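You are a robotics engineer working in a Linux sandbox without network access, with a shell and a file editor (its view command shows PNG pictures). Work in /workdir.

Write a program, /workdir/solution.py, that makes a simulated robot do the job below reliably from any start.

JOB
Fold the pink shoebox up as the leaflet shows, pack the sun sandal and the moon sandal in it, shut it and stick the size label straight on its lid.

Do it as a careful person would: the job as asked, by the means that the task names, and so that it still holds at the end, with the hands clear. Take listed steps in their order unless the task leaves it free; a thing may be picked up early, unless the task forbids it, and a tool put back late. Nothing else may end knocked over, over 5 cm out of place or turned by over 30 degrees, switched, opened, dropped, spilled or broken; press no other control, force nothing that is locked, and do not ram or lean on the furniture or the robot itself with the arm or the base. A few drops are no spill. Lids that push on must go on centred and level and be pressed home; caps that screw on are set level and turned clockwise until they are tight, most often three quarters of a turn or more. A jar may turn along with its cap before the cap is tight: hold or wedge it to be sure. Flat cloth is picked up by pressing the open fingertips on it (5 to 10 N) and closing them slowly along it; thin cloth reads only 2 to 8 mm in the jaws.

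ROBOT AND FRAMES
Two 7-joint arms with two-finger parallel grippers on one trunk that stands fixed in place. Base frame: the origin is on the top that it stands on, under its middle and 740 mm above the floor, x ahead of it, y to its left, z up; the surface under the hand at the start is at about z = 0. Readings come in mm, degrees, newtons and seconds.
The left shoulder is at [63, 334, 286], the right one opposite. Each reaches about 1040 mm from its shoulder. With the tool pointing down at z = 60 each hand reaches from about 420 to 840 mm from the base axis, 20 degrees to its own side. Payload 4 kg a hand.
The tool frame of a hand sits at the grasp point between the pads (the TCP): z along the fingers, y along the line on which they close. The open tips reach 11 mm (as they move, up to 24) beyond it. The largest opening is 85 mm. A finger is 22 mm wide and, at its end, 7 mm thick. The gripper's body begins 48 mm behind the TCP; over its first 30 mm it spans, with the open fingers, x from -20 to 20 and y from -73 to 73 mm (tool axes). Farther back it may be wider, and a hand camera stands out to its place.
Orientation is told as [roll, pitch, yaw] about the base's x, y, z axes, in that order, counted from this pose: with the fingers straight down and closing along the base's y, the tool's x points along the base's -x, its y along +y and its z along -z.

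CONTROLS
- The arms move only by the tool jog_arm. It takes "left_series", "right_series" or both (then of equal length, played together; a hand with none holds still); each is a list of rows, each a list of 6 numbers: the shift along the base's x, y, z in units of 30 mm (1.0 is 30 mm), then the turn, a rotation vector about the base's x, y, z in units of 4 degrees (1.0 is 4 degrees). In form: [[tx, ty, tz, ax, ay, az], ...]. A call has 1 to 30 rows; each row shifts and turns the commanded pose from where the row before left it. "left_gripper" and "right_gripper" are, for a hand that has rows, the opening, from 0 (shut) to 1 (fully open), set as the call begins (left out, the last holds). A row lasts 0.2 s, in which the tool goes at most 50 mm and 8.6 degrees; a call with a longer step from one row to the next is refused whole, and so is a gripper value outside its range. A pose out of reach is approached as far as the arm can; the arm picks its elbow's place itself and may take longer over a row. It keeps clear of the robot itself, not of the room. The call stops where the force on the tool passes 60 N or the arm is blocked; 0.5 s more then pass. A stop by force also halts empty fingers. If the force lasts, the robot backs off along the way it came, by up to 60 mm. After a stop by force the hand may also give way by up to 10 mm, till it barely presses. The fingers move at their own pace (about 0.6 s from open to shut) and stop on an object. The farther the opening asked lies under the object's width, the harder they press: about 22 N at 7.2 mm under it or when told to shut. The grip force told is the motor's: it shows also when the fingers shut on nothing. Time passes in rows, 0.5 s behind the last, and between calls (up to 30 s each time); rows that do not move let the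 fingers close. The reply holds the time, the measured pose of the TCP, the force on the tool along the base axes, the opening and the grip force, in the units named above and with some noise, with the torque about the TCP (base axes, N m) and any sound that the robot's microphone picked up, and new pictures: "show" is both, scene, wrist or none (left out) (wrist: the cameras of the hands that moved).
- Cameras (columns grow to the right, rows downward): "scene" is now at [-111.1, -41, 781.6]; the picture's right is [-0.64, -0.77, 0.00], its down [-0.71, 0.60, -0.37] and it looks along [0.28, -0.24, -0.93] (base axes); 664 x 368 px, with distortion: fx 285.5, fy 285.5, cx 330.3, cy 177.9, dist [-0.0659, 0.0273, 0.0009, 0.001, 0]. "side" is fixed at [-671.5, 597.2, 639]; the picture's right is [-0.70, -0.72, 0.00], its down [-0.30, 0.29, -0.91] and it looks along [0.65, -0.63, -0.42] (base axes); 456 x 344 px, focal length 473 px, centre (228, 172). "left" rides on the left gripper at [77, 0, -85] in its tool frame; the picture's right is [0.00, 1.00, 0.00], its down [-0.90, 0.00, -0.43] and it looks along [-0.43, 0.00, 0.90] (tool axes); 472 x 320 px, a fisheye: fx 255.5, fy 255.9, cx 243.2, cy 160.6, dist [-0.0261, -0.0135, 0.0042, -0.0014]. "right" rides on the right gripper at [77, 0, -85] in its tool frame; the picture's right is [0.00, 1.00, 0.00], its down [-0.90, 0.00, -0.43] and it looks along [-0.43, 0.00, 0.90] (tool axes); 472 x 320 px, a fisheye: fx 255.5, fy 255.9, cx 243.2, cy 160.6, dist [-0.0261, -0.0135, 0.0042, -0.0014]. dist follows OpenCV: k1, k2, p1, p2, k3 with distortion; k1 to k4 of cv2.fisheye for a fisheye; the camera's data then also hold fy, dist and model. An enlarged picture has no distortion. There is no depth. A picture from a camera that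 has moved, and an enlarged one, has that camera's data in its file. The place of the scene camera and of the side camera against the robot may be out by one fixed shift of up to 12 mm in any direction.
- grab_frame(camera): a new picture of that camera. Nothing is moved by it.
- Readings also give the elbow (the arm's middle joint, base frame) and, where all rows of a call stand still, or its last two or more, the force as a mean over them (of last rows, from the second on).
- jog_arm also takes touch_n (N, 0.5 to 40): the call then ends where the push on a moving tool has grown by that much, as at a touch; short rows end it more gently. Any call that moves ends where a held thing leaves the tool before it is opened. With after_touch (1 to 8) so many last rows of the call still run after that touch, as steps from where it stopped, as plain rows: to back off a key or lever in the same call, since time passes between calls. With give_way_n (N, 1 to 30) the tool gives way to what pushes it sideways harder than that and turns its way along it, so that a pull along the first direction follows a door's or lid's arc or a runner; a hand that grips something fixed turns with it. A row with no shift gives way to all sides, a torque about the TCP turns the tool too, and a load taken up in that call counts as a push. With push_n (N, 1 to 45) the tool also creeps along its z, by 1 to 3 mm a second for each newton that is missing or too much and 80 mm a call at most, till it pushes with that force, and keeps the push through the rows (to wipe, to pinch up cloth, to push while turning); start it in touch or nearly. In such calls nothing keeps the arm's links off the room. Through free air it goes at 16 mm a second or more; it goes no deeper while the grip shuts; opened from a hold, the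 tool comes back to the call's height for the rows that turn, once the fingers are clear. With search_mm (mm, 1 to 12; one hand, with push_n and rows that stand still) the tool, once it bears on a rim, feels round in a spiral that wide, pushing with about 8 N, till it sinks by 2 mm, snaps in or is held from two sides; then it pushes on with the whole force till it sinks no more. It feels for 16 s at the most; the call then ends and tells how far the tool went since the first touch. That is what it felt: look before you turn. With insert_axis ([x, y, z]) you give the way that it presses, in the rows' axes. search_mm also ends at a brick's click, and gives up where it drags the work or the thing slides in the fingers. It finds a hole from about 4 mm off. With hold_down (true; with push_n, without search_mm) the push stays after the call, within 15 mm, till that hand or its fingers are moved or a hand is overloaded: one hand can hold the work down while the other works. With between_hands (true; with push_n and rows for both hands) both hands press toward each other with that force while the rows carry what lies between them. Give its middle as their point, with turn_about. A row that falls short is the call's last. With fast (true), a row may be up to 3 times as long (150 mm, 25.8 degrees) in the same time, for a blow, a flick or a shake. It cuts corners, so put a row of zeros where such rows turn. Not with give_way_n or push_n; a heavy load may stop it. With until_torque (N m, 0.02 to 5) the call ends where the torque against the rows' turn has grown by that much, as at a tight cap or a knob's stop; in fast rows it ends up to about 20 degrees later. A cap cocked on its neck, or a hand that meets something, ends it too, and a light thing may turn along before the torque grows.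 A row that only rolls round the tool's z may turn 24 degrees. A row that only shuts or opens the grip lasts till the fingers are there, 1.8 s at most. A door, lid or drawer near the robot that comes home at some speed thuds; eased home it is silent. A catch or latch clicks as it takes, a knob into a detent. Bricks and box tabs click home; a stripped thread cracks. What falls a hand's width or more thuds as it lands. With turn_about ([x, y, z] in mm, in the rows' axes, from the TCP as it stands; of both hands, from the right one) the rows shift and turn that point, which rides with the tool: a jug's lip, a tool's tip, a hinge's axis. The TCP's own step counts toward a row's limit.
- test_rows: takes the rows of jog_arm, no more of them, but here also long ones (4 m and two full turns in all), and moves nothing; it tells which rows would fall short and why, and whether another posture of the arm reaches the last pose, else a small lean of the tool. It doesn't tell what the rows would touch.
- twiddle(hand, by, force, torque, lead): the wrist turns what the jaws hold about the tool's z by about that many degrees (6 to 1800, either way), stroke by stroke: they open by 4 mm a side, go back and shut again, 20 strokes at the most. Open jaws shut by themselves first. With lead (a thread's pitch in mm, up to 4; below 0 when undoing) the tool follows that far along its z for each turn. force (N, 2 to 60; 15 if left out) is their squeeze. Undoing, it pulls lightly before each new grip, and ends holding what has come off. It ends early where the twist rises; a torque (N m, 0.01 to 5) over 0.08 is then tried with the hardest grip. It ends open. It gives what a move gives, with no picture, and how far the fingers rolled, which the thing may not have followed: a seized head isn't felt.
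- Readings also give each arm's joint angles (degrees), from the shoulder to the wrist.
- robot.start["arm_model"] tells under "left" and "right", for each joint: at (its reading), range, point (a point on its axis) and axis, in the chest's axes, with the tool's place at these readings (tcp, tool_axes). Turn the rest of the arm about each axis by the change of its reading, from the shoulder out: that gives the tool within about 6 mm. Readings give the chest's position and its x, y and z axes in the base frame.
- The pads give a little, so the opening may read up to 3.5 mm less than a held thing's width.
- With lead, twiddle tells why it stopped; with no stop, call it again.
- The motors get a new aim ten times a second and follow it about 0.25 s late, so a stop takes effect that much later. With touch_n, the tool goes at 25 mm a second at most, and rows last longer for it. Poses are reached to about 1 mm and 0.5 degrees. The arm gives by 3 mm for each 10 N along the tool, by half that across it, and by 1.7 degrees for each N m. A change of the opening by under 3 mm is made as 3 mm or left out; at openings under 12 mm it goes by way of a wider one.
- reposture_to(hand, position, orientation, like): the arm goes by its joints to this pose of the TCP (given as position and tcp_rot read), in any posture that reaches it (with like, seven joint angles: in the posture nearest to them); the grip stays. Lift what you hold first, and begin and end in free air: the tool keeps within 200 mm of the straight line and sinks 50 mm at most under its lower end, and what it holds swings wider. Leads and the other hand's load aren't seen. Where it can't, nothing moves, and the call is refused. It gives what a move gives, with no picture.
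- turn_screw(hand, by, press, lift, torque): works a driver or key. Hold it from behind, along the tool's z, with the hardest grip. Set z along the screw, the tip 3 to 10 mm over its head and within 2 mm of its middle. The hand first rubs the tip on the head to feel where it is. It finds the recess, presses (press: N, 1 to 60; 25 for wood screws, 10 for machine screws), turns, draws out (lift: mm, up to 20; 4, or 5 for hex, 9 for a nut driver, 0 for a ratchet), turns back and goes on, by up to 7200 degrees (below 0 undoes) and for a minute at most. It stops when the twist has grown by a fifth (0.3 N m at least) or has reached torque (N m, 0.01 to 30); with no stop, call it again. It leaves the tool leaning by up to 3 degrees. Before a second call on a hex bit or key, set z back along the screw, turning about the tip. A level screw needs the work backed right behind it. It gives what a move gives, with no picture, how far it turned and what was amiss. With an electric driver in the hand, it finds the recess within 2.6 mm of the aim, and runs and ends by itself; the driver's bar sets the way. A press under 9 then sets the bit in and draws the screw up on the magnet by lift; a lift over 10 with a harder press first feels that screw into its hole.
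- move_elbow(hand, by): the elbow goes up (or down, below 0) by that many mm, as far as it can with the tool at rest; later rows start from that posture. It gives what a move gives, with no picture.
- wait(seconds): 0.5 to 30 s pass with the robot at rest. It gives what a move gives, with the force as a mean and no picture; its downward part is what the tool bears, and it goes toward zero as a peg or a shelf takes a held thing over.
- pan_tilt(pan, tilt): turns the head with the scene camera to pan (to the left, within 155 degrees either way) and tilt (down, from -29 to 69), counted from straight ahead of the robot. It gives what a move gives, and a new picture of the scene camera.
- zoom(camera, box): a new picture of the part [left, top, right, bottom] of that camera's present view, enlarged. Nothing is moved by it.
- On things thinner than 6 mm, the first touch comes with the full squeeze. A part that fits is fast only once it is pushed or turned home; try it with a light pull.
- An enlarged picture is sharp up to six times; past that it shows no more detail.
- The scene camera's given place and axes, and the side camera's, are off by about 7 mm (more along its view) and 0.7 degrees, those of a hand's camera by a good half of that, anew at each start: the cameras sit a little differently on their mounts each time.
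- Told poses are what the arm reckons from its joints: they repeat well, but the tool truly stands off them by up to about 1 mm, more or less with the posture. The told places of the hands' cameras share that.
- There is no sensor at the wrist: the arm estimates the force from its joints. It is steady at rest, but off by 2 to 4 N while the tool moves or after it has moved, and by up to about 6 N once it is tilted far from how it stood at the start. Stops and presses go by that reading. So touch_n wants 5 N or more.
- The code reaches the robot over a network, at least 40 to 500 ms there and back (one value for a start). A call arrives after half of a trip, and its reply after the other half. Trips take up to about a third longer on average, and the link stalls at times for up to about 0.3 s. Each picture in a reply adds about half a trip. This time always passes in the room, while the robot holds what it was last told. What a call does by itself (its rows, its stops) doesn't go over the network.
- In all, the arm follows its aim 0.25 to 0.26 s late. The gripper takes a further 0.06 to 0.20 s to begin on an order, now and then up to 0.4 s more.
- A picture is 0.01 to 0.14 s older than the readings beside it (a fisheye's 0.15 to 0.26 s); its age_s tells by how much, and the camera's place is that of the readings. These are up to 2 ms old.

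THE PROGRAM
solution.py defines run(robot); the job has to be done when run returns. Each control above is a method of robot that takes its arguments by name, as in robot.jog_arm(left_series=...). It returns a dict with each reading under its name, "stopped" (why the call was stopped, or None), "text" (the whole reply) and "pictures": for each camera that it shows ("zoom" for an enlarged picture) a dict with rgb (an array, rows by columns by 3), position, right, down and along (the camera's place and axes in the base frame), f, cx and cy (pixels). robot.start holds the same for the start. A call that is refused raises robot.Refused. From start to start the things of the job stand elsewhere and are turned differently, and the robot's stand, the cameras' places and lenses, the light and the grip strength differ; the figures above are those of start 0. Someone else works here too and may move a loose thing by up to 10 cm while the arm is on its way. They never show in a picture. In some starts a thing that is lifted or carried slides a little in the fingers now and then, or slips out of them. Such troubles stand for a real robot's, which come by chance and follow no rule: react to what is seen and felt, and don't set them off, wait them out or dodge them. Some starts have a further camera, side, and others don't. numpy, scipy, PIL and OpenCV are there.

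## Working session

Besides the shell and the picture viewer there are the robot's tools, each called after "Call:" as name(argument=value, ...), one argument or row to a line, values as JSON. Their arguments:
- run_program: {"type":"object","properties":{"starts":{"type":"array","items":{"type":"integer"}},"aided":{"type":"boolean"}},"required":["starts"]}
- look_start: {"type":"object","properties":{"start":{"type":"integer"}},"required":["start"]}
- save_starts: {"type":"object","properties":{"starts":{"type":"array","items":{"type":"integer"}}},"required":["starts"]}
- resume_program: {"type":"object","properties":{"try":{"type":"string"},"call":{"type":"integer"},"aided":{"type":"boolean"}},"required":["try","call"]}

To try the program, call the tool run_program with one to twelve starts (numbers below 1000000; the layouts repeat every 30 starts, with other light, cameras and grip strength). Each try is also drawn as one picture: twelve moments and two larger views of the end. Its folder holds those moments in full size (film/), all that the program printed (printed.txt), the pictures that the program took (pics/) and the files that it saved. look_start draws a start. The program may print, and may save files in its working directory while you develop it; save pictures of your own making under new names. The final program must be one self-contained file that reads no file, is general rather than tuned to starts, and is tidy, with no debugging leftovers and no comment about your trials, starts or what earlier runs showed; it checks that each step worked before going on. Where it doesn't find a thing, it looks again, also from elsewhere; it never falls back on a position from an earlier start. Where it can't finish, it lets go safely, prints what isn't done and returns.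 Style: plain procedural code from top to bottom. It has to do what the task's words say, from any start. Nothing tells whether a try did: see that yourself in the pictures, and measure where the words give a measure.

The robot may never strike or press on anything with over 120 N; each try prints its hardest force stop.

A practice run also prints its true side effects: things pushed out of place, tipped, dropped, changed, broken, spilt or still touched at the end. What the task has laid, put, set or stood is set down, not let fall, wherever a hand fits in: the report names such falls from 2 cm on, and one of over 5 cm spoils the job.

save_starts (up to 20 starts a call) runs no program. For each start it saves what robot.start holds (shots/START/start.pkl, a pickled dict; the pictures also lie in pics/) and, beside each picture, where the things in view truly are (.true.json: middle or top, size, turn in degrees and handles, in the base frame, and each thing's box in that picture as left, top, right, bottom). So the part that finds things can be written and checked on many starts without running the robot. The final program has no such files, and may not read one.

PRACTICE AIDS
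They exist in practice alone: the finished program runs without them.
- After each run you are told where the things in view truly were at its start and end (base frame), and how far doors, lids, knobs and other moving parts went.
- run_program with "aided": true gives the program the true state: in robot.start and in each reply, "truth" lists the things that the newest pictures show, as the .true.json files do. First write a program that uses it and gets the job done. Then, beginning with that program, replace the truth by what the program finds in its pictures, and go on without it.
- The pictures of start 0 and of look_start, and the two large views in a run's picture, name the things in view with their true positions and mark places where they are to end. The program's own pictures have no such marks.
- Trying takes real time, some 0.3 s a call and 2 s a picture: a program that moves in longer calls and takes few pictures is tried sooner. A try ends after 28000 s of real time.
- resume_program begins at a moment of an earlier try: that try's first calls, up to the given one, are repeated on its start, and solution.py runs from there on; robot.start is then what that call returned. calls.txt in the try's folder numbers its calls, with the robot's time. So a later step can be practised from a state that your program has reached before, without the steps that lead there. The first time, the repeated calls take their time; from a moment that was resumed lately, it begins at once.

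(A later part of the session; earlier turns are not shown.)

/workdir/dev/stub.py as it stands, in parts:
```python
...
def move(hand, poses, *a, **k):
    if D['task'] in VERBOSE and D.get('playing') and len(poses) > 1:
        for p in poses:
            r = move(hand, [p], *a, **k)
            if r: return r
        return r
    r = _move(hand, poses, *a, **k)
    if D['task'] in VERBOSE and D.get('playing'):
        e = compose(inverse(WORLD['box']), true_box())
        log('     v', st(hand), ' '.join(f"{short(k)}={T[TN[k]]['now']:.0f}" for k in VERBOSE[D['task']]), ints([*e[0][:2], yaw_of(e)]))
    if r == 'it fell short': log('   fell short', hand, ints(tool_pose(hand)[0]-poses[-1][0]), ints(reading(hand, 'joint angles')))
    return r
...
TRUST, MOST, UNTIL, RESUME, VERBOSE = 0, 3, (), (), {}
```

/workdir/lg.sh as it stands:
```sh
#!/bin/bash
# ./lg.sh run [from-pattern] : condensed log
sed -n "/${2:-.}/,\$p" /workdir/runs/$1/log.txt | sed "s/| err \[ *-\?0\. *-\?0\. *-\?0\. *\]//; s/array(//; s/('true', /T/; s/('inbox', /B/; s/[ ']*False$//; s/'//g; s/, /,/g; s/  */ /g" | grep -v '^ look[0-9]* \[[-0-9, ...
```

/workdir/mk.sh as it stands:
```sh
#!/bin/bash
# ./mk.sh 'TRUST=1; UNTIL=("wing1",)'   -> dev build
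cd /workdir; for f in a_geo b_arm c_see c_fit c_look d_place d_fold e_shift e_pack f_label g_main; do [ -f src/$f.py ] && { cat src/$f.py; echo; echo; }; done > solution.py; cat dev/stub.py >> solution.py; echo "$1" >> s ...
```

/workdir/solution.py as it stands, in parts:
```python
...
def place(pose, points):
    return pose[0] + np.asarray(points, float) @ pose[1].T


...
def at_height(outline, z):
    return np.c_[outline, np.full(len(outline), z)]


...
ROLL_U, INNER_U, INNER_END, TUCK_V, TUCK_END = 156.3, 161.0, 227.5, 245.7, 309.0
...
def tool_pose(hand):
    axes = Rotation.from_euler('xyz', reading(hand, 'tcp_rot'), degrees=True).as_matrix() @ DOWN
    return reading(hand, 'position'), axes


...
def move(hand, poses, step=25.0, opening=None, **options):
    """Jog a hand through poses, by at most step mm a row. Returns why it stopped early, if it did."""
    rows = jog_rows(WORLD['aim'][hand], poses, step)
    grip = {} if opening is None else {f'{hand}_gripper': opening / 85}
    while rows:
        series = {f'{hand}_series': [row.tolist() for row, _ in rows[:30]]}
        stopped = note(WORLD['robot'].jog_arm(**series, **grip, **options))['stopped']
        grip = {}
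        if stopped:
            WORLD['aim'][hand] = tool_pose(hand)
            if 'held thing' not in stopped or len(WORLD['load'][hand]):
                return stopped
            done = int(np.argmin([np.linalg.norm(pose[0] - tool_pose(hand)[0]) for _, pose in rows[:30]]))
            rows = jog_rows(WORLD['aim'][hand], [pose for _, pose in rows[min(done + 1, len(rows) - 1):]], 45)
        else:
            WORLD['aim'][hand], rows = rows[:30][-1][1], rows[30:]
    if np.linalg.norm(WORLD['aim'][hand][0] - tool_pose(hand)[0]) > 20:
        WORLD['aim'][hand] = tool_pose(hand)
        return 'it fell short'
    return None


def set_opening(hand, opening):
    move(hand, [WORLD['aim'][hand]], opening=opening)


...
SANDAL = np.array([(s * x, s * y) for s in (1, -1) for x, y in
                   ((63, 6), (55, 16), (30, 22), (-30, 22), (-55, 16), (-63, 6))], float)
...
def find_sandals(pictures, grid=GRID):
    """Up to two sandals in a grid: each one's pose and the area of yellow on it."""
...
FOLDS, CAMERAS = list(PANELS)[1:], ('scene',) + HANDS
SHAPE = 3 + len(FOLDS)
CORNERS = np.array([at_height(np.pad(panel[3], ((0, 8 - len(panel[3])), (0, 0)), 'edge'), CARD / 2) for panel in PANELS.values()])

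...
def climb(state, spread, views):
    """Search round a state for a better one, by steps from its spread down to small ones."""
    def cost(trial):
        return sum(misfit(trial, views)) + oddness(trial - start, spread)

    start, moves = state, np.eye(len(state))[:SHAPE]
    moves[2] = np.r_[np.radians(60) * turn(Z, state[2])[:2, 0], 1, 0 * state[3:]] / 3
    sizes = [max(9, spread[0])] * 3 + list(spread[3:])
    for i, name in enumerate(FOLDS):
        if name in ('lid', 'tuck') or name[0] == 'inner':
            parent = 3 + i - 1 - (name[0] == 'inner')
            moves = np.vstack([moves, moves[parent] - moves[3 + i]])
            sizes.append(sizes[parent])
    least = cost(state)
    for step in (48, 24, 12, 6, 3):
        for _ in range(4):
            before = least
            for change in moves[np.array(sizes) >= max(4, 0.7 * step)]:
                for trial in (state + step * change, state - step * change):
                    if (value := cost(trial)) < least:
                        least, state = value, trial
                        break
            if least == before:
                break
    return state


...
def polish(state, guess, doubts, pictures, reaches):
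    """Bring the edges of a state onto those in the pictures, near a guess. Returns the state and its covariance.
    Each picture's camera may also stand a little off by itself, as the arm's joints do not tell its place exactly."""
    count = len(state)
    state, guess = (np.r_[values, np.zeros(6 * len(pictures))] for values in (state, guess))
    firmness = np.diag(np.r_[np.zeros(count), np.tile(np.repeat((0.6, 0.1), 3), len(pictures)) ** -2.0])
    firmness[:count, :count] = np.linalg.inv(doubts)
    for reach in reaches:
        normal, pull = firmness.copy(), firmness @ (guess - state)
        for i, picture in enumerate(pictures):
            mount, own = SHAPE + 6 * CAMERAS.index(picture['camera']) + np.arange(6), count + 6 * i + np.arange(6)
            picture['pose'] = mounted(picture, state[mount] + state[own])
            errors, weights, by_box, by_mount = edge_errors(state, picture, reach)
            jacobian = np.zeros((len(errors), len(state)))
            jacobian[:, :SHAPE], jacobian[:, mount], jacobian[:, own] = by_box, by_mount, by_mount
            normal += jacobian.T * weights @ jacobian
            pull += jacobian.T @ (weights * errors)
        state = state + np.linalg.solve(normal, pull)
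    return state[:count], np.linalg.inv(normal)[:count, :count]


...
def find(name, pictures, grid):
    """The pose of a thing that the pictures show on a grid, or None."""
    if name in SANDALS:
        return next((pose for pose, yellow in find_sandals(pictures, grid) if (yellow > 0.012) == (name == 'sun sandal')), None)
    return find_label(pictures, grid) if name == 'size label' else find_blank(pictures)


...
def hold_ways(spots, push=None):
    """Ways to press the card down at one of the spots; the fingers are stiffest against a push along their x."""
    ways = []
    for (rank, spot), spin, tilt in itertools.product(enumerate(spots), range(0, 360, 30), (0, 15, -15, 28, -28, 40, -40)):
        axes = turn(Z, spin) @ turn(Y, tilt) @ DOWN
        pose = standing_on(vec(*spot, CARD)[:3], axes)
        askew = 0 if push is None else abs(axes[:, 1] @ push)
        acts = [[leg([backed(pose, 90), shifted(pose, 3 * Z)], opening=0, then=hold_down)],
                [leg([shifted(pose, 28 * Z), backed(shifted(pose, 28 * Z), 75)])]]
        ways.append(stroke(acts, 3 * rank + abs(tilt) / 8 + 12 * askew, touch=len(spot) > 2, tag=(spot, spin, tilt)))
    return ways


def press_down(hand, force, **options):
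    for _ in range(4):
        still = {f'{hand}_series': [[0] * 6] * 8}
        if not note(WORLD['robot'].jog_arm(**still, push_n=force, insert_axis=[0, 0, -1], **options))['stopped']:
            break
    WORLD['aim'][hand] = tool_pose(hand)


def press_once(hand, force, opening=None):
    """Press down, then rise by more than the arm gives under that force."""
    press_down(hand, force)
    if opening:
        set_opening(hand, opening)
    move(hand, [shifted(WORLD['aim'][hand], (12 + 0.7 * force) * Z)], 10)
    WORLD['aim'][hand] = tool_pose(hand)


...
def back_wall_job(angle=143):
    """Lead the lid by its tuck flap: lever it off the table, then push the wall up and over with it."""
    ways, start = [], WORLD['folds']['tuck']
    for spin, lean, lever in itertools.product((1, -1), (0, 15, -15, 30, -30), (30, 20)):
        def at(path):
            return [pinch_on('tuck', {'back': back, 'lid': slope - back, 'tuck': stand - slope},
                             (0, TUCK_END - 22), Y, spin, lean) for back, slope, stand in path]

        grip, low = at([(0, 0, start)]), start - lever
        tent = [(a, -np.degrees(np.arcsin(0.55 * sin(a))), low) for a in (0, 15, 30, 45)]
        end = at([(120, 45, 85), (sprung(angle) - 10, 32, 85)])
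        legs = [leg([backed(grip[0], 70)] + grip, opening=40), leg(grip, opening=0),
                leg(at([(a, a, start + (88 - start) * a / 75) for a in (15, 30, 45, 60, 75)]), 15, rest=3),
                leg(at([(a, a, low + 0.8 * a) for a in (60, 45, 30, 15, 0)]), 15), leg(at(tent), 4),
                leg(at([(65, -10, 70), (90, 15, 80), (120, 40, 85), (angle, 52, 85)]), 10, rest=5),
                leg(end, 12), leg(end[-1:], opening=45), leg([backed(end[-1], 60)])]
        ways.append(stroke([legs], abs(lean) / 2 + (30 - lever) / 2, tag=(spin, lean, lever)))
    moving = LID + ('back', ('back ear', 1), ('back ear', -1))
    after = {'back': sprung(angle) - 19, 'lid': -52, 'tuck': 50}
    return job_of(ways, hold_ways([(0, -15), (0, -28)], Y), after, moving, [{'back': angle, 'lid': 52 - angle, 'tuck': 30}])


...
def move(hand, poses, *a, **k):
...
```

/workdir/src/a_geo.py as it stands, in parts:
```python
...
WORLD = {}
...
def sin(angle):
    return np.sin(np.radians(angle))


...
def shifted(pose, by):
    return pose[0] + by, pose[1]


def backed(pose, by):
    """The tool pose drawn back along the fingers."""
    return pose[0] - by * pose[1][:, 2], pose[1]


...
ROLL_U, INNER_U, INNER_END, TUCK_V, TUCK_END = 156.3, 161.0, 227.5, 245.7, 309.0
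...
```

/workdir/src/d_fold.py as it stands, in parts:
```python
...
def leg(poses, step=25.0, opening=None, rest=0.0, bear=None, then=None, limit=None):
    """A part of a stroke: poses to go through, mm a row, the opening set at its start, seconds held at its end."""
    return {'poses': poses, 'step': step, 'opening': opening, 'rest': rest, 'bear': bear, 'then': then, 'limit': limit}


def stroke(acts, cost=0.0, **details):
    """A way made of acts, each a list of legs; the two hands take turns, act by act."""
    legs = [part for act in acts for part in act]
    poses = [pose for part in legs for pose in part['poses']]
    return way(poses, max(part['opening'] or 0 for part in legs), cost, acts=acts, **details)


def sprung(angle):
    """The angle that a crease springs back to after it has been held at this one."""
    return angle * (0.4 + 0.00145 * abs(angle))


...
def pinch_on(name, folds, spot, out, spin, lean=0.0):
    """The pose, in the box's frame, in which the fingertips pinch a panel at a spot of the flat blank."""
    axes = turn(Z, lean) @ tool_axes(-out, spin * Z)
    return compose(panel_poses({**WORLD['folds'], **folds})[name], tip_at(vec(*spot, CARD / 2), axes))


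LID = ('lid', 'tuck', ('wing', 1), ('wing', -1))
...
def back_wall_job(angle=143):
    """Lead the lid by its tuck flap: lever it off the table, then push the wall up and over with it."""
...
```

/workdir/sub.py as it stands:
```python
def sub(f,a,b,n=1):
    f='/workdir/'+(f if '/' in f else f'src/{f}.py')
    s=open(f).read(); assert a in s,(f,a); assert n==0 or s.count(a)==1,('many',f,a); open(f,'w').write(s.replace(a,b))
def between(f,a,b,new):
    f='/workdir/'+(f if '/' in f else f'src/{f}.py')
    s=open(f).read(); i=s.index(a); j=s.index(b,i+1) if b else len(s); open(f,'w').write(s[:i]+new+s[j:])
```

```bash
cd /workdir && ./lg.sh 063_start69 . 120 | head -50
```

```text
== back_wall #120 t256 real204 cpu2
 plan_spots [[285,309,5],[396,366,98]]
 ready 6 [(l,9,49,1),(r,12,0,None)]
 look19 [385,429,75] front=96 tuck=76 fe+=-40 fe-=-40 | err [-0.1 -0.6 0.2] 
 look20 [284,309,5] | err [-0.5 -0.9 0.1] 
 slide_box (True,[[385,429,75],[285,309,5]])
 ready 12 [(l,11,42,(1,-15,30)),(r,27,14,((0,-15),90,-15))]
 look21 [284,309,5] | err [-0.2 -0.2 0. ] 
 v r e[0,0,-1] F[2,0,-1] o0.0 back=-0 lid=0 tuck=75 [0,0,0]
 v r e[0,0,-1] F[1,0,2] o0.0 back=-0 lid=0 tuck=75 [0,0,0]
 v l e[1,1,0] F[0,1,0] o40.1 back=-0 lid=-0 tuck=75 [1,1,0]
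 v l e[0,0,1] F[0,2,1] o40.1 back=-0 lid=-0 tuck=75 [1,1,0]
 v l e[0,0,1] F[0,5,1] o1.9 back=0 lid=0 tuck=78 [1,1,0]
 v l e[0,0,0] F[2,4,0] o1.9 back=10 lid=8 tuck=62 [1,1,0]
 v l e[0,0,0] F[1,1,0] o1.9 back=22 lid=12 tuck=47 [1,2,0]
 v l e[0,0,0] F[-2,1,1] o1.9 back=38 lid=12 tuck=34 [1,2,0]
 v l e[0,0,0] F[0,2,2] o1.9 back=53 lid=11 tuck=22 [1,2,0]
 v l e[0,0,0] F[2,3,2] o1.9 back=70 lid=9 tuck=10 [1,2,0]
 v l e[0,0,0] F[0,3,3] o1.9 back=56 lid=7 tuck=32 [1,2,0]
 v l e[0,1,1] F[1,2,2] o1.9 back=42 lid=4 tuck=37 [1,2,0]
 v l e[0,1,0] F[0,3,2] o1.9 back=29 lid=1 tuck=42 [1,2,0]
 v l e[0,1,1] F[-1,3,3] o1.9 back=17 lid=-3 tuck=46 [1,2,0]
 v l e[0,2,1] F[3,1,4] o1.9 back=3 lid=-5 tuck=49 [1,2,0]
 v l e[0,2,1] F[3,1,4] o1.9 back=3 lid=-5 tuck=49 [1,2,0]
 v l e[0,4,1] F[2,5,3] o1.9 back=3 lid=-5 tuck=50 [1,2,0]
 v l e[1,3,0] F[1,4,0] o1.9 back=26 lid=-40 tuck=63 [1,1,0]
 v l e[0,1,0] F[2,3,1] o1.9 back=44 lid=-67 tuck=70 [1,1,0]
 v l e[0,1,0] F[1,4,0] o1.9 back=65 lid=-75 tuck=81 [1,1,0]
 v l e[0,0,1] F[4,4,0] o1.9 back=90 lid=-75 tuck=65 [1,1,1]
 v l e[0,0,0] F[4,2,1] o1.9 back=121 lid=-80 tuck=45 [1,1,1]
 v l e[0,0,1] F[4,4,4] o1.9 back=142 lid=-90 tuck=33 [1,1,1]
 v l e[0,-1,1] F[3,-2,-1] o1.9 back=122 lid=-76 tuck=39 [1,2,1]
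 v l e[-1,0,0] F[1,0,0] o1.9 back=79 lid=-48 tuck=54 [1,2,1]
 v l e[-1,0,0] F[1,1,-1] o44.9 back=75 lid=-48 tuck=48 [1,2,1]
 v l e[0,-1,0] F[1,0,0] o44.9 back=69 lid=-48 tuck=47 [1,2,1]
 v r e[-1,-2,-14] F[2,0,-1] o0.0 back=69 lid=-48 tuck=47 [1,1,1]
 v r e[-1,-1,-13] F[2,1,-1] o0.0 back=69 lid=-48 tuck=47 [1,1,1]
 look22 [285,310,6] back=69 lid=-48 tuck=47 | err [-0.9 -0.4 -0.2] 
== earfr1 #173 t349 real335 cpu15
Traceback (most recent call last):
 File "solution.py",line 2488,in run
 work(); clear_hands()
 ~~~~^^
 File "solution.py",line 2314,in work
 jobs[0][do](task,settle_box(task,jobs))
 ~~~~~~~~~~^^^^^^^^^^^^
 File "solution.py",line 2453,in settle_box
 if k > MOST or nm(task) in UNTIL: raise KeyboardInterrupt(dev stop)
 ^^^^^^^^^^^^^^^^^^^^^^^^^^^^^^^^^^^
KeyboardInterrupt: dev stop
```

```bash
cd /workdir && ./mk.sh 'TRUST=2; MOST=1; UNTIL=("earfr1",); RESUME=("062_start69/at120",); VERBOSE={"back_wall":["back","lid","tuck"]}' && sed -i 's/(0, 15, -15, 30, -30), (30, 20)):/(0,), (20,)):/' solution.py && grep -c '(0,), (20,)' solution.py
```

```text
1
```

Call:
resume_program(
  try="062_start69",
  call=120,
  aided=true,
)

```text
start 69: the program ran to its end; ended at 349 s after 53 calls; force stops 0; side effects: none; picture: runs/064_start69/film.png
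truly, at the start (base frame, mm): pink shoebox middle [325.0, 481.0, 1.0], turned 93.0 degrees; sun sandal middle [117.0, 98.0, 14.0], turned 53.0 degrees; pink shoebox inside top [321.0, 480.0, 2.0], turned 93.0 degrees; moon sandal middle [283.0, 156.0, 14.0], turned 85.0 degrees; size label middle [150.0, 672.0, 75.0], turned 66.0 degrees; pink shoebox right front ear middle [411.0, 598.0, 1.0], turned to -0.0 degrees (shut 90.0, open 0.0); pink shoebox right outer wall middle [319.0, 603.0, 1.0], turned to -0.0 degrees (shut 90.0, open 0.0); pink shoebox right wall top middle [317.0, 639.0, 1.0], turned to 0.0 degrees (shut 90.0, open 0.0); pink shoebox right inner wall middle [315.0, 675.0, 1.0], turned to 0.0 degrees (shut 90.0, open 0.0); pink shoebox front wall middle [419.0, 486.0, 1.0], turned to 0.0 degrees (shut 90.0, open 0.0); pink shoebox right back ear middle [227.0, 588.0, 1.0], turned to 0.0 degrees (shut 90.0, open 0.0); pink shoebox left front ear middle [424.0, 373.0, 1.0], turned to -0.0 degrees (shut 90.0, open 0.0); pink shoebox back wall middle [231.0, 476.0, 1.0], turned to -0.0 degrees (shut 90.0, open 0.0); pink shoebox left inner wall middle [336.0, 286.0, 1.0], turned to 0.0 degrees (shut 90.0, open 0.0); pink shoebox left outer wall middle [332.0, 358.0, 1.0], turned to -0.0 degrees (shut 90.0, open 0.0); label feeder middle [116.0, 687.0, 38.0], turned 66.0 degrees
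truly, at the end (base frame, mm): pink shoebox middle [287.0, 310.0, 1.0], turned 5.0 degrees; sun sandal middle [117.0, 98.0, 14.0], turned 53.0 degrees; pink shoebox inside top [287.0, 314.0, 2.0], turned 5.0 degrees; moon sandal middle [281.0, 152.0, 14.0], turned 89.0 degrees; size label middle [150.0, 672.0, 75.0], turned 66.0 degrees; pink shoebox front wall middle [292.0, 253.0, 35.0], turned to 95.4 degrees (shut 90.0, open 0.0); pink shoebox tuck flap middle [271.0, 494.0, 154.0], turned to 8.9 degrees (shut 90.0, open 0.0); pink shoebox left front ear middle [188.0, 226.0, 35.0], turned to -39.7 degrees (shut 90.0, open 0.0); pink shoebox right front ear middle [400.0, 246.0, 35.0], turned to -39.7 degrees (shut 90.0, open 0.0); pink shoebox left outer wall middle [165.0, 299.0, 1.0], turned to 0.0 degrees (shut 90.0, open 0.0); pink shoebox back wall middle [279.0, 402.0, 10.0], turned to 14.4 degrees (shut 90.0, open 0.0); pink shoebox right outer wall middle [409.0, 321.0, 1.0], turned to 0.1 degrees (shut 90.0, open 0.0); pink shoebox lid middle [274.0, 460.0, 71.0], turned to 50.1 degrees (shut 90.0, open 0.0); pink shoebox left wall top middle [129.0, 295.0, 1.0], turned to -0.0 degrees (shut 90.0, open 0.0); pink shoebox right wall top middle [445.0, 324.0, 1.0], turned to -0.0 degrees (shut 90.0, open 0.0); pink shoebox left back ear middle [167.0, 390.0, 9.0], turned to 0.6 degrees (shut 90.0, open 0.0)
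truly, parts that move: pink shoebox right front ear turns from 90 (shut) to 0 (open) degrees: -0 at the start, -39.7 to -0 on the way, -39.7 at the end; pink shoebox right outer wall turns from 90 (shut) to 0 (open) degrees: -0 at the start, -0 to 0.3 on the way, 0.1 at the end; pink shoebox right wall top turns from 90 (shut) to 0 (open) degrees: 0 at the start, 0 to 0 on the way, -0 at the end; pink shoebox right inner wall turns from 90 (shut) to 0 (open) degrees: 0 at the start, 0 to 0 on the way, 0 at the end; pink shoebox front wall turns from 90 (shut) to 0 (open) degrees: 0 at the start, 0 to 95.9 on the way, 95.4 at the end; pink shoebox right back ear turns from 90 (shut) to 0 (open) degrees: 0 at the start, 0 to 0.3 on the way, 0.3 at the end; pink shoebox left front ear turns from 90 (shut) to 0 (open) degrees: -0 at the start, -39.7 to -0 on the way, -39.7 at the end; pink shoebox back wall turns from 90 (shut) to 0 (open) degrees: -0 at the start, -0 to 70.7 on the way, 14.4 at the end
```

```bash
cd /workdir && ./lg.sh 064_start69 . 100 | head -42 | tail -37
```

```text
 slide_box (True,[[385,429,75],[285,309,5]])
 ready 6 [(l,9,34,(1,0,20)),(r,27,14,((0,-15),90,-15))]
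 look21 [286,309,5] | err [-0.7 -0.7 -0.3] 
 v r e[0,-1,0] F[3,-1,0] o0.0 back=-0 lid=0 tuck=75 [1,1,0]
 v r e[0,0,-1] F[1,0,-1] o0.0 back=-0 lid=0 tuck=75 [1,1,0]
 v l e[0,0,0] F[0,0,3] o40.1 back=0 lid=-0 tuck=75 [1,2,0]
 v l e[0,-1,1] F[0,1,1] o40.1 back=0 lid=-0 tuck=75 [1,2,0]
 v l e[0,1,1] F[-1,3,1] o1.9 back=0 lid=0 tuck=78 [1,2,0]
 v l e[0,1,0] F[0,4,0] o1.9 back=10 lid=8 tuck=62 [1,3,0]
 v l e[0,0,0] F[0,3,0] o1.9 back=22 lid=13 tuck=47 [1,3,0]
 v l e[0,0,0] F[0,-1,-2] o1.9 back=38 lid=11 tuck=35 [1,3,0]
 v l e[0,0,0] F[-1,3,2] o1.9 back=54 lid=10 tuck=22 [1,3,0]
 v l e[0,0,0] F[1,1,-1] o1.9 back=71 lid=8 tuck=10 [1,3,0]
 v l e[0,0,1] F[3,3,3] o1.9 back=57 lid=6 tuck=42 [1,3,0]
 v l e[0,1,0] F[0,4,2] o1.9 back=42 lid=4 tuck=47 [2,3,0]
 v l e[0,2,0] F[-1,2,2] o1.9 back=29 lid=1 tuck=51 [2,3,0]
 v l e[1,2,0] F[-2,4,3] o1.9 back=16 lid=-2 tuck=55 [2,3,0]
 v l e[1,2,1] F[1,2,2] o1.9 back=2 lid=-4 tuck=59 [2,3,0]
 v l e[1,2,1] F[1,2,1] o1.9 back=2 lid=-4 tuck=59 [2,3,0]
 v l e[1,4,0] F[2,5,0] o1.9 back=2 lid=-4 tuck=60 [2,3,0]
 v l e[1,9,2] F[0,12,4] o4.1 back=2 lid=-4 tuck=66 [2,3,0]
 v l e[1,12,6] F[0,17,13] o7.9 back=2 lid=-4 tuck=79 [2,2,0]
 v l e[1,8,2] F[-1,12,3] o11.5 back=14 lid=-4 tuck=90 [3,1,0]
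 v l e[1,4,3] F[2,5,7] o6.5 back=-0 lid=56 tuck=41 [3,0,0]
 v l e[1,1,0] F[2,2,1] o1.9 back=12 lid=82 tuck=-9 [3,1,0]
 v l e[1,0,0] F[3,1,1] o1.9 back=20 lid=93 tuck=-28 [2,1,0]
 v l e[0,1,0] F[0,0,1] o1.9 back=20 lid=78 tuck=-12 [2,1,1]
 v l e[0,1,-1] F[-2,0,2] o1.9 back=15 lid=51 tuck=19 [2,2,0]
 v l e[0,0,-1] F[-1,1,2] o44.9 back=15 lid=50 tuck=9 [2,2,0]
 v l e[0,0,0] F[1,1,-2] o44.9 back=15 lid=50 tuck=9 [3,2,0]
 v r e[-1,-1,-13] F[1,0,-2] o0.0 back=14 lid=50 tuck=9 [2,2,0]
 v r e[-1,-1,-13] F[2,-2,1] o0.0 back=14 lid=50 tuck=9 [2,2,0]
 look22 [287,310,5] back=14 lid=50 tuck=9 | err [ 0.2 -1.2 -0.2] lid-11 tuck+27 w++7 w-+7
== back_wall #173 t348 real133 cpu13
Traceback (most recent call last):
 File "solution.py",line 2488,in run
 work(); clear_hands()
```

```bash
cd /workdir && python3 - <<'E'
exec(open('sub.py').read())
between('src/d_fold.py', "def back_wall_job(angle=143):", "    moving = LID + ('back',", '''def back_wall_job(angle=143):
    """Lead the lid by its tuck flap: start the wall's crease, let the card rise like a tent, and push the wall over."""
    ways, start = [], WORLD['folds']['tuck']
    for spin, lean, low in itertools.product((1, -1), (0, 15, -15, 30, -30), (52, 62)):
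        def at(path):
            return [pinch_on('tuck', {'back': back, 'lid': slope - back, 'tuck': stand - slope},
                             (0, TUCK_END - 22), Y, spin, lean) for back, slope, stand in path]

        grip = [pinch_on('tuck', {}, (0, TUCK_END - 22), Y, spin, lean)]
        taut = [shifted(pose, 3 * Y) for pose in at([(a, a, low + 0.5 * a) for a in (60, 45, 30, 15, 4)])]
        tent = [(a, np.degrees(np.arcsin(0.11 - 0.58 * sin(a))), low) for a in (4, 15, 30, 45)]
        end = at([(120, 45, 85), (sprung(angle) - 10, 32, 85)])
        legs = [leg([backed(grip[0], 70)] + grip, opening=40), leg(grip, opening=0),
                leg(at([(a, a, start + (88 - start) * a / 75) for a in (30, 45, 60, 75)]), 15, rest=3),
                leg(taut, 15), leg(at(tent), 4, limit=14),
                leg(at([(65, -10, 70), (90, 15, 80), (120, 40, 85), (angle, 52, 85)]), 10, rest=5),
                leg(end, 12), leg(end[-1:], opening=45), leg([backed(end[-1], 60)])]
        ways.append(stroke([legs], abs(lean) / 2 + (low - 52) / 2, tag=(spin, lean, low)))
''')
E
sed -n '/^def back_wall_job/,/^def ear_job/p' src/d_fold.py | tail -9; cat sub.py
```

```text
                leg(at([(65, -10, 70), (90, 15, 80), (120, 40, 85), (angle, 52, 85)]), 10, rest=5),
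                leg(end, 12), leg(end[-1:], opening=45), leg([backed(end[-1], 60)])]
        ways.append(stroke([legs], abs(lean) / 2 + (low - 52) / 2, tag=(spin, lean, low)))
    moving = LID + ('back', ('back ear', 1), ('back ear', -1))
    after = {'back': sprung(angle) - 19, 'lid': -52, 'tuck': 50}
    return job_of(ways, hold_ways([(0, -15), (0, -28)], Y), after, moving, [{'back': angle, 'lid': 52 - angle, 'tuck': 30}])


def ear_job(wall, side, angle=148):
def sub(f,a,b,n=1):
    f='/workdir/'+(f if '/' in f else f'src/{f}.py')
    s=open(f).read(); assert a in s,(f,a); assert n==0 or s.count(a)==1,('many',f,a); open(f,'w').write(s.replace(a,b))
def between(f,a,b,new):
    f='/workdir/'+(f if '/' in f else f'src/{f}.py')
    s=open(f).read(); i=s.index(a); j=s.index(b,i+1) if b else len(s); open(f,'w').write(s[:i]+new+s[j:])
```

```bash
cd /workdir && python3 - <<'E'
exec(open('sub.py').read())
sub('c_look', """        return next((pose for pose, yellow in find_sandals(pictures, grid) if (yellow > 0.012) == (name == 'sun sandal')), None)
""", """        middle = grid[len(grid) // 2, len(grid) // 2]
        whole = [pose for pose, yellow in find_sandals(pictures, grid) if (yellow > 0.012) == (name == 'sun sandal')
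                 and np.abs(place(pose, at_height(SANDAL, 0)) - middle).max() < middle[0] - grid[0, 0, 0] - 8]
        return min(whole, key=lambda pose: np.linalg.norm(pose[0] - middle), default=None)
""")
sub('c_fit', "CORNERS = np.array(", "HIGHEST = np.where(np.arange(SHAPE + 6 * len(CAMERAS)) == 3 + FOLDS.index('lid'), 91, np.inf)\nCORNERS = np.array(")
sub('c_fit', "                for trial in (state + step * change, state - step * change):", "                for trial in np.minimum([state + step * change, state - step * change], HIGHEST):")
sub('c_fit', "        state = state + np.linalg.solve(normal, pull)\n", "        state = state + np.linalg.solve(normal, pull)\n        state[:count] = np.minimum(state[:count], HIGHEST)\n")
sub('d_fold', """                [leg([shifted(pose, 28 * Z), backed(shifted(pose, 28 * Z), 75)])]]""", """                [leg([], then=partial(let_up, by=35)), leg([shifted(pose, 28 * Z), backed(shifted(pose, 28 * Z), 75)])]]""")
sub('d_fold', '''def press_once(hand, force, opening=None):
    """Press down, then rise by more than the arm gives under that force."""
    press_down(hand, force)
    if opening:
        set_opening(hand, opening)
    move(hand, [shifted(WORLD['aim'][hand], (12 + 0.7 * force) * Z)], 10)
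    WORLD['aim'][hand] = tool_pose(hand)
''', '''def let_up(hand, by):
    """Rise after a press, by more than the arm has given under it."""
    move(hand, [shifted(WORLD['aim'][hand], by * Z)], 10)
    WORLD['aim'][hand] = tool_pose(hand)


def press_once(hand, force, opening=None):
    press_down(hand, force)
    if opening:
        set_opening(hand, opening)
    let_up(hand, 12 + 0.7 * force)
''')
sub('e_shift', """                WORLD['aim'][hand] = tool_pose(hand)
                move(hand, [shifted(tool_pose(hand), 25 * Z), backed(shifted(tool_pose(hand), 25 * Z), 90)])
                WORLD['aim'][hand] = tool_pose(hand)
""", """                WORLD['aim'][hand] = tool_pose(hand)
                let_up(hand, 30)
                move(hand, [backed(tool_pose(hand), 90)])
""")
E
./mk.sh 'TRUST=2; MOST=1; UNTIL=("earfr1",); RESUME=("062_start69/at120",); VERBOSE={"back_wall":["back","lid","tuck"]}' && sed -i 's/(0, 15, -15, 30, -30), (52, 62)):/(0,), (62,)):/' solution.py && grep -c '(0,), (62,)' solution.py
```

```text
1
```

Call:
resume_program(
  try="062_start69",
  call=120,
  aided=true,
)

```text
start 69: the program ran to its end; ended at 351 s after 53 calls; force stops 0; side effects: none; picture: runs/065_start69/film.png
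truly, at the start (base frame, mm): pink shoebox middle [325.0, 481.0, 1.0], turned 93.0 degrees; sun sandal middle [117.0, 98.0, 14.0], turned 53.0 degrees; pink shoebox inside top [321.0, 480.0, 2.0], turned 93.0 degrees; moon sandal middle [283.0, 156.0, 14.0], turned 85.0 degrees; size label middle [150.0, 672.0, 75.0], turned 66.0 degrees; pink shoebox right front ear middle [411.0, 598.0, 1.0], turned to -0.0 degrees (shut 90.0, open 0.0); pink shoebox right outer wall middle [319.0, 603.0, 1.0], turned to -0.0 degrees (shut 90.0, open 0.0); pink shoebox right wall top middle [317.0, 639.0, 1.0], turned to 0.0 degrees (shut 90.0, open 0.0); pink shoebox right inner wall middle [315.0, 675.0, 1.0], turned to 0.0 degrees (shut 90.0, open 0.0); pink shoebox front wall middle [419.0, 486.0, 1.0], turned to 0.0 degrees (shut 90.0, open 0.0); pink shoebox right back ear middle [227.0, 588.0, 1.0], turned to 0.0 degrees (shut 90.0, open 0.0); pink shoebox left front ear middle [424.0, 373.0, 1.0], turned to -0.0 degrees (shut 90.0, open 0.0); pink shoebox back wall middle [231.0, 476.0, 1.0], turned to -0.0 degrees (shut 90.0, open 0.0); pink shoebox left inner wall middle [336.0, 286.0, 1.0], turned to 0.0 degrees (shut 90.0, open 0.0); pink shoebox left outer wall middle [332.0, 358.0, 1.0], turned to -0.0 degrees (shut 90.0, open 0.0); label feeder middle [116.0, 687.0, 38.0], turned 66.0 degrees
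truly, at the end (base frame, mm): pink shoebox middle [286.0, 310.0, 1.0], turned 5.0 degrees; sun sandal middle [117.0, 98.0, 14.0], turned 53.0 degrees; pink shoebox inside top [285.0, 314.0, 2.0], turned 5.0 degrees; moon sandal middle [281.0, 151.0, 14.0], turned 88.0 degrees; size label middle [150.0, 672.0, 75.0], turned 66.0 degrees; pink shoebox front wall middle [291.0, 253.0, 35.0], turned to 95.4 degrees (shut 90.0, open 0.0); pink shoebox tuck flap middle [268.0, 503.0, 149.0], turned to 9.7 degrees (shut 90.0, open 0.0); pink shoebox left front ear middle [187.0, 226.0, 35.0], turned to -39.7 degrees (shut 90.0, open 0.0); pink shoebox right front ear middle [399.0, 246.0, 35.0], turned to -39.7 degrees (shut 90.0, open 0.0); pink shoebox back wall middle [277.0, 402.0, 9.0], turned to 13.8 degrees (shut 90.0, open 0.0); pink shoebox left outer wall middle [164.0, 298.0, 1.0], turned to 0.0 degrees (shut 90.0, open 0.0); pink shoebox right outer wall middle [408.0, 321.0, 1.0], turned to 0.1 degrees (shut 90.0, open 0.0); pink shoebox lid middle [271.0, 464.0, 69.0], turned to 46.8 degrees (shut 90.0, open 0.0); pink shoebox left wall top middle [128.0, 295.0, 1.0], turned to -0.0 degrees (shut 90.0, open 0.0); pink shoebox right wall top middle [444.0, 325.0, 1.0], turned to -0.1 degrees (shut 90.0, open 0.0); pink shoebox left back ear middle [165.0, 390.0, 9.0], turned to 0.6 degrees (shut 90.0, open 0.0)
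truly, parts that move: pink shoebox right front ear turns from 90 (shut) to 0 (open) degrees: -0 at the start, -39.7 to -0 on the way, -39.7 at the end; pink shoebox right outer wall turns from 90 (shut) to 0 (open) degrees: -0 at the start, -0 to 0.3 on the way, 0.1 at the end; pink shoebox right wall top turns from 90 (shut) to 0 (open) degrees: 0 at the start, -0.1 to 0 on the way, -0.1 at the end; pink shoebox right inner wall turns from 90 (shut) to 0 (open) degrees: 0 at the start, 0 to 0 on the way, 0 at the end; pink shoebox front wall turns from 90 (shut) to 0 (open) degrees: 0 at the start, 0 to 96 on the way, 95.4 at the end; pink shoebox right back ear turns from 90 (shut) to 0 (open) degrees: 0 at the start, 0 to 0.3 on the way, 0.2 at the end; pink shoebox left front ear turns from 90 (shut) to 0 (open) degrees: -0 at the start, -39.7 to -0 on the way, -39.7 at the end; pink shoebox back wall turns from 90 (shut) to 0 (open) degrees: -0 at the start, -0.1 to 72 on the way, 13.8 at the end
```

```bash
cd /workdir && ./lg.sh 065_start69 . 100 | head -42 | tail -33
```

```text
 v r e[0,0,0] F[3,1,-1] o0.0 back=-0 lid=0 tuck=75 [0,0,0]
 v l e[0,0,0] F[0,0,1] o40.1 back=-0 lid=-0 tuck=75 [1,2,0]
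 v l e[0,1,0] F[0,0,1] o40.1 back=-0 lid=-0 tuck=75 [1,2,0]
 v l e[0,1,1] F[-1,2,1] o1.9 back=0 lid=0 tuck=76 [1,2,0]
 v l e[0,-1,0] F[-1,0,-1] o1.9 back=22 lid=13 tuck=46 [1,2,0]
 v l e[0,-1,0] F[-2,1,0] o1.9 back=39 lid=11 tuck=34 [1,2,0]
 v l e[0,-1,0] F[1,1,-3] o1.9 back=55 lid=9 tuck=22 [1,3,0]
 v l e[0,-1,-1] F[3,1,-3] o1.9 back=72 lid=7 tuck=10 [1,3,0]
 v l e[0,0,-1] F[0,0,-3] o1.9 back=58 lid=4 tuck=29 [1,3,0]
 v l e[1,-1,0] F[-1,-2,-2] o1.9 back=44 lid=3 tuck=38 [1,4,0]
 v l e[0,0,0] F[0,-3,0] o1.9 back=30 lid=2 tuck=46 [1,4,0]
 v l e[1,0,1] F[1,-1,4] o1.9 back=16 lid=-0 tuck=54 [1,4,0]
 v l e[1,0,0] F[2,0,2] o1.9 back=5 lid=-1 tuck=60 [1,4,0]
 v l e[1,2,2] F[3,3,1] o1.9 back=5 lid=-1 tuck=59 [1,4,0]
 v l e[1,3,1] F[2,5,1] o1.9 back=5 lid=-1 tuck=60 [1,4,0]
 v l e[1,8,2] F[0,11,1] o2.9 back=5 lid=-1 tuck=63 [2,3,0]
 v l e[1,10,3] F[0,12,3] o7.7 back=4 lid=-1 tuck=78 [2,1,0]
 v l e[1,8,3] F[2,9,4] o10.8 back=-0 lid=20 tuck=78 [3,0,0]
 v l e[2,6,6] F[2,8,12] o2.4 back=-0 lid=62 tuck=21 [3,0,0]
 v l e[1,0,1] F[3,2,1] o1.9 back=16 lid=78 tuck=-9 [2,0,0]
 v l e[1,0,2] F[4,3,0] o1.9 back=23 lid=90 tuck=-27 [2,1,1]
 v l e[0,0,1] F[3,0,0] o1.9 back=22 lid=75 tuck=-12 [2,1,1]
 v l e[0,0,0] F[0,0,0] o1.9 back=18 lid=47 tuck=20 [2,1,0]
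 v l e[0,0,0] F[0,1,1] o44.9 back=15 lid=46 tuck=11 [2,1,0]
 v l e[1,0,0] F[0,0,0] o44.9 back=14 lid=46 tuck=10 [2,1,0]
 v r e[1,0,0] F[1,-6,18] o0.0 back=14 lid=46 tuck=10 [2,1,0]
 v r e[-1,-2,-12] F[3,-1,-1] o0.0 back=14 lid=46 tuck=10 [2,1,0]
 v r e[0,1,-1] F[0,-1,1] o0.0 back=14 lid=46 tuck=10 [2,1,0]
 v r e[1,1,0] F[0,-1,0] o0.0 back=14 lid=47 tuck=10 [2,1,0]
 look22 [286,310,5] back=14 lid=47 tuck=10 | err [-0.7 -1.1 0.1] 
== back_wall #173 t350 real147 cpu13
Traceback (most recent call last):
 File "solution.py",line 2498,in run
```

```bash
cd /workdir && python3 - <<'E'
exec(open('sub.py').read())
between('src/d_fold.py', "def back_wall_job(angle=143):", "    moving = LID + ('back',", '''def back_wall_job(angle=143):
    """Lead the lid by its tuck flap: start the wall's crease, bend the lid back into a tent, and push the wall over."""
    ways, start, spot = [], WORLD['folds']['tuck'], (0, TUCK_V + 14)
    for spin, lean, low in itertools.product((1, -1), (0, 15, -15, 30, -30), (48, 58)):
        def at(path):
            return [pinch_on('tuck', {'back': back, 'lid': slope - back, 'tuck': stand - slope}, spot, Y, spin, lean)
                    for back, slope, stand in path]

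        grip = [pinch_on('tuck', {}, spot, Y, spin, lean)]
        lowered = [(max(a, 22), a, low + 0.7 * max(0, a - 30)) for a in (65, 50, 35, 22, 13, 4, -5)]
        end = at([(120, 45, 85), (sprung(angle) - 10, 32, 85)])
        legs = [leg([backed(grip[0], 90)] + grip, opening=34), leg(grip, opening=0),
                leg(at([(a, a, start + (88 - start) * a / 82) for a in (20, 32, 44, 56, 69, 82)]), 15, rest=3),
                leg(at(lowered + [(33, -11, low), (45, -17, low)]), 12),
                leg(at([(65, -10, 70), (90, 15, 80), (120, 40, 85), (angle, 52, 85)]), 10, rest=5),
                leg(end, 12), leg(end[-1:], opening=45), leg([backed(end[-1], 85)])]
        ways.append(stroke([legs], abs(lean) / 2 + (low - 48) / 2, tag=(spin, lean, low)))
''')
sub('dev/stub.py', "if D['task'] in VERBOSE and D.get('playing') and len(poses) > 1:", "if D['task'] in VERBOSE and 'split' in VERBOSE and D.get('playing') and len(poses) > 1:")
E
./mk.sh 'TRUST=2; MOST=1; UNTIL=("earfr1",); RESUME=("062_start69/at120",); VERBOSE={"back_wall":["back","lid","tuck"],"split":1}' && sed -i 's/(0, 15, -15, 30, -30), (48, 58)):/(0,), (68,)):/' solution.py && grep -c '(0,), (68,)' solution.py
```

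```text
1
```

Call:
resume_program(
  try="062_start69",
  call=120,
  aided=true,
)

```text
start 69: the program ran to its end; ended at 355 s after 55 calls; force stops 0; side effects: none; picture: runs/066_start69/film.png
truly, at the start (base frame, mm): pink shoebox middle [325.0, 481.0, 1.0], turned 93.0 degrees; sun sandal middle [117.0, 98.0, 14.0], turned 53.0 degrees; pink shoebox inside top [321.0, 480.0, 2.0], turned 93.0 degrees; moon sandal middle [283.0, 156.0, 14.0], turned 85.0 degrees; size label middle [150.0, 672.0, 75.0], turned 66.0 degrees; pink shoebox right front ear middle [411.0, 598.0, 1.0], turned to -0.0 degrees (shut 90.0, open 0.0); pink shoebox right outer wall middle [319.0, 603.0, 1.0], turned to -0.0 degrees (shut 90.0, open 0.0); pink shoebox right wall top middle [317.0, 639.0, 1.0], turned to 0.0 degrees (shut 90.0, open 0.0); pink shoebox right inner wall middle [315.0, 675.0, 1.0], turned to 0.0 degrees (shut 90.0, open 0.0); pink shoebox front wall middle [419.0, 486.0, 1.0], turned to 0.0 degrees (shut 90.0, open 0.0); pink shoebox right back ear middle [227.0, 588.0, 1.0], turned to 0.0 degrees (shut 90.0, open 0.0); pink shoebox left front ear middle [424.0, 373.0, 1.0], turned to -0.0 degrees (shut 90.0, open 0.0); pink shoebox back wall middle [231.0, 476.0, 1.0], turned to -0.0 degrees (shut 90.0, open 0.0); pink shoebox left inner wall middle [336.0, 286.0, 1.0], turned to 0.0 degrees (shut 90.0, open 0.0); pink shoebox left outer wall middle [332.0, 358.0, 1.0], turned to -0.0 degrees (shut 90.0, open 0.0); label feeder middle [116.0, 687.0, 38.0], turned 66.0 degrees
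truly, at the end (base frame, mm): pink shoebox middle [286.0, 310.0, 1.0], turned 5.0 degrees; sun sandal middle [117.0, 98.0, 14.0], turned 53.0 degrees; pink shoebox inside top [286.0, 314.0, 2.0], turned 5.0 degrees; moon sandal middle [281.0, 151.0, 14.0], turned 89.0 degrees; size label middle [150.0, 672.0, 75.0], turned 66.0 degrees; pink shoebox front wall middle [291.0, 253.0, 35.0], turned to 95.3 degrees (shut 90.0, open 0.0); pink shoebox tuck flap middle [266.0, 520.0, 133.0], turned to 40.3 degrees (shut 90.0, open 0.0); pink shoebox left front ear middle [187.0, 226.0, 35.0], turned to -39.7 degrees (shut 90.0, open 0.0); pink shoebox right front ear middle [399.0, 246.0, 35.0], turned to -39.7 degrees (shut 90.0, open 0.0); pink shoebox back wall middle [279.0, 383.0, 32.0], turned to 67.3 degrees (shut 90.0, open 0.0); pink shoebox lid middle [273.0, 450.0, 85.0], turned to -46.4 degrees (shut 90.0, open 0.0); pink shoebox left outer wall middle [164.0, 298.0, 1.0], turned to 0.0 degrees (shut 90.0, open 0.0); pink shoebox right outer wall middle [408.0, 321.0, 1.0], turned to 0.0 degrees (shut 90.0, open 0.0); pink shoebox left back ear middle [167.0, 372.0, 31.0], turned to -0.9 degrees (shut 90.0, open 0.0); pink shoebox right back ear middle [391.0, 393.0, 31.0], turned to -0.9 degrees (shut 90.0, open 0.0); pink shoebox left lid wing middle [167.0, 441.0, 86.0], turned to 0.6 degrees (shut 90.0, open 0.0)
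truly, parts that move: pink shoebox right front ear turns from 90 (shut) to 0 (open) degrees: -0 at the start, -39.7 to -0 on the way, -39.7 at the end; pink shoebox right outer wall turns from 90 (shut) to 0 (open) degrees: -0 at the start, -0 to 0.1 on the way, 0 at the end; pink shoebox right wall top turns from 90 (shut) to 0 (open) degrees: 0 at the start, 0 to 0 on the way, -0 at the end; pink shoebox right inner wall turns from 90 (shut) to 0 (open) degrees: 0 at the start, 0 to 0 on the way, 0 at the end; pink shoebox front wall turns from 90 (shut) to 0 (open) degrees: 0 at the start, 0 to 96 on the way, 95.3 at the end; pink shoebox right back ear turns from 90 (shut) to 0 (open) degrees: 0 at the start, -6 to 0.2 on the way, -0.9 at the end; pink shoebox left front ear turns from 90 (shut) to 0 (open) degrees: -0 at the start, -39.7 to -0 on the way, -39.7 at the end; pink shoebox back wall turns from 90 (shut) to 0 (open) degrees: -0 at the start, -0 to 141 on the way, 67.3 at the end
```

```bash
cd /workdir && ./lg.sh 066_start69 . 100 | head -44 | tail -38
```

```text
 ready 10 [(l,14,53,(1,0,68)),(r,27,14,((0,-15),90,-15))]
 look21 [285,310,5] | err [ 0.3 -0.4 0.2] 
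 v r e[0,0,0] F[3,0,-2] o0.0 back=-0 lid=0 tuck=75 [0,0,0]
 v r e[0,0,0] F[1,0,1] o0.0 back=-0 lid=0 tuck=75 [0,0,0]
 v l e[0,0,0] F[1,-2,0] o34.1 back=-0 lid=-0 tuck=75 [1,1,0]
 v l e[0,0,1] F[0,2,3] o34.1 back=-0 lid=-0 tuck=75 [1,1,0]
 v l e[0,1,1] F[-1,4,3] o1.9 back=0 lid=-0 tuck=76 [1,1,0]
 v l e[-1,0,0] F[-1,-3,-3] o1.9 back=15 lid=9 tuck=55 [1,1,0]
 v l e[0,0,0] F[0,1,0] o1.9 back=26 lid=10 tuck=45 [1,1,0]
 v l e[0,0,0] F[2,1,-2] o1.9 back=39 lid=9 tuck=35 [1,2,0]
 v l e[-1,0,0] F[1,1,-2] o1.9 back=52 lid=7 tuck=25 [1,2,0]
 v l e[0,0,0] F[0,0,-3] o1.9 back=66 lid=6 tuck=14 [1,2,0]
 v l e[0,0,-1] F[3,1,-3] o1.9 back=79 lid=6 tuck=3 [1,2,0]
 v l e[0,1,0] F[1,-1,-2] o1.9 back=63 lid=4 tuck=25 [1,3,0]
 v l e[0,0,1] F[-1,2,5] o1.9 back=49 lid=3 tuck=30 [1,3,0]
 v l e[0,1,1] F[0,1,2] o1.9 back=35 lid=1 tuck=36 [1,3,0]
 v l e[0,1,1] F[0,3,2] o1.9 back=23 lid=-1 tuck=46 [1,3,0]
 v l e[0,2,1] F[-1,4,4] o1.9 back=18 lid=-2 tuck=53 [1,3,0]
 v l e[0,4,1] F[0,7,3] o1.9 back=13 lid=-4 tuck=59 [1,3,0]
 v l e[1,5,2] F[1,8,4] o1.9 back=10 lid=-7 tuck=67 [1,2,0]
 v l e[1,3,2] F[1,6,2] o1.9 back=27 lid=-34 tuck=76 [2,-1,0]
 v l e[1,1,1] F[4,3,1] o1.9 back=43 lid=-58 tuck=84 [2,-1,0]
 v l e[1,1,1] F[1,2,1] o1.9 back=64 lid=-72 tuck=79 [2,-1,0]
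 v l e[0,1,0] F[2,2,0] o1.9 back=89 lid=-73 tuck=64 [2,0,0]
 v l e[0,0,1] F[4,2,3] o1.9 back=119 lid=-78 tuck=44 [2,0,0]
 v l e[1,0,2] F[4,4,5] o1.9 back=140 lid=-88 tuck=33 [2,0,0]
 v l e[0,0,0] F[3,0,2] o1.9 back=120 lid=-74 tuck=39 [1,0,0]
 v l e[-1,0,0] F[1,0,1] o1.9 back=77 lid=-45 tuck=53 [1,0,0]
 v l e[-1,0,0] F[1,0,2] o44.9 back=74 lid=-45 tuck=42 [1,0,0]
 v l e[-2,-1,0] F[1,0,0] o44.9 back=68 lid=-45 tuck=40 [1,0,0]
 v r e[1,1,0] F[1,-4,18] o0.0 back=68 lid=-45 tuck=40 [1,0,0]
 v r e[-1,-2,-14] F[1,2,1] o0.0 back=67 lid=-46 tuck=40 [1,0,0]
 v r e[0,1,0] F[2,0,1] o0.0 back=67 lid=-46 tuck=40 [1,0,0]
 v r e[0,1,0] F[2,0,-2] o0.0 back=67 lid=-46 tuck=40 [1,0,0]
 look22 [286,310,5] back=67 lid=-46 tuck=40 | err [-0.2 -0.6 0.1] 
== earfr1 #175 t354 real123 cpu13
Traceback (most recent call last):
 File "solution.py",line 2497,in run
```

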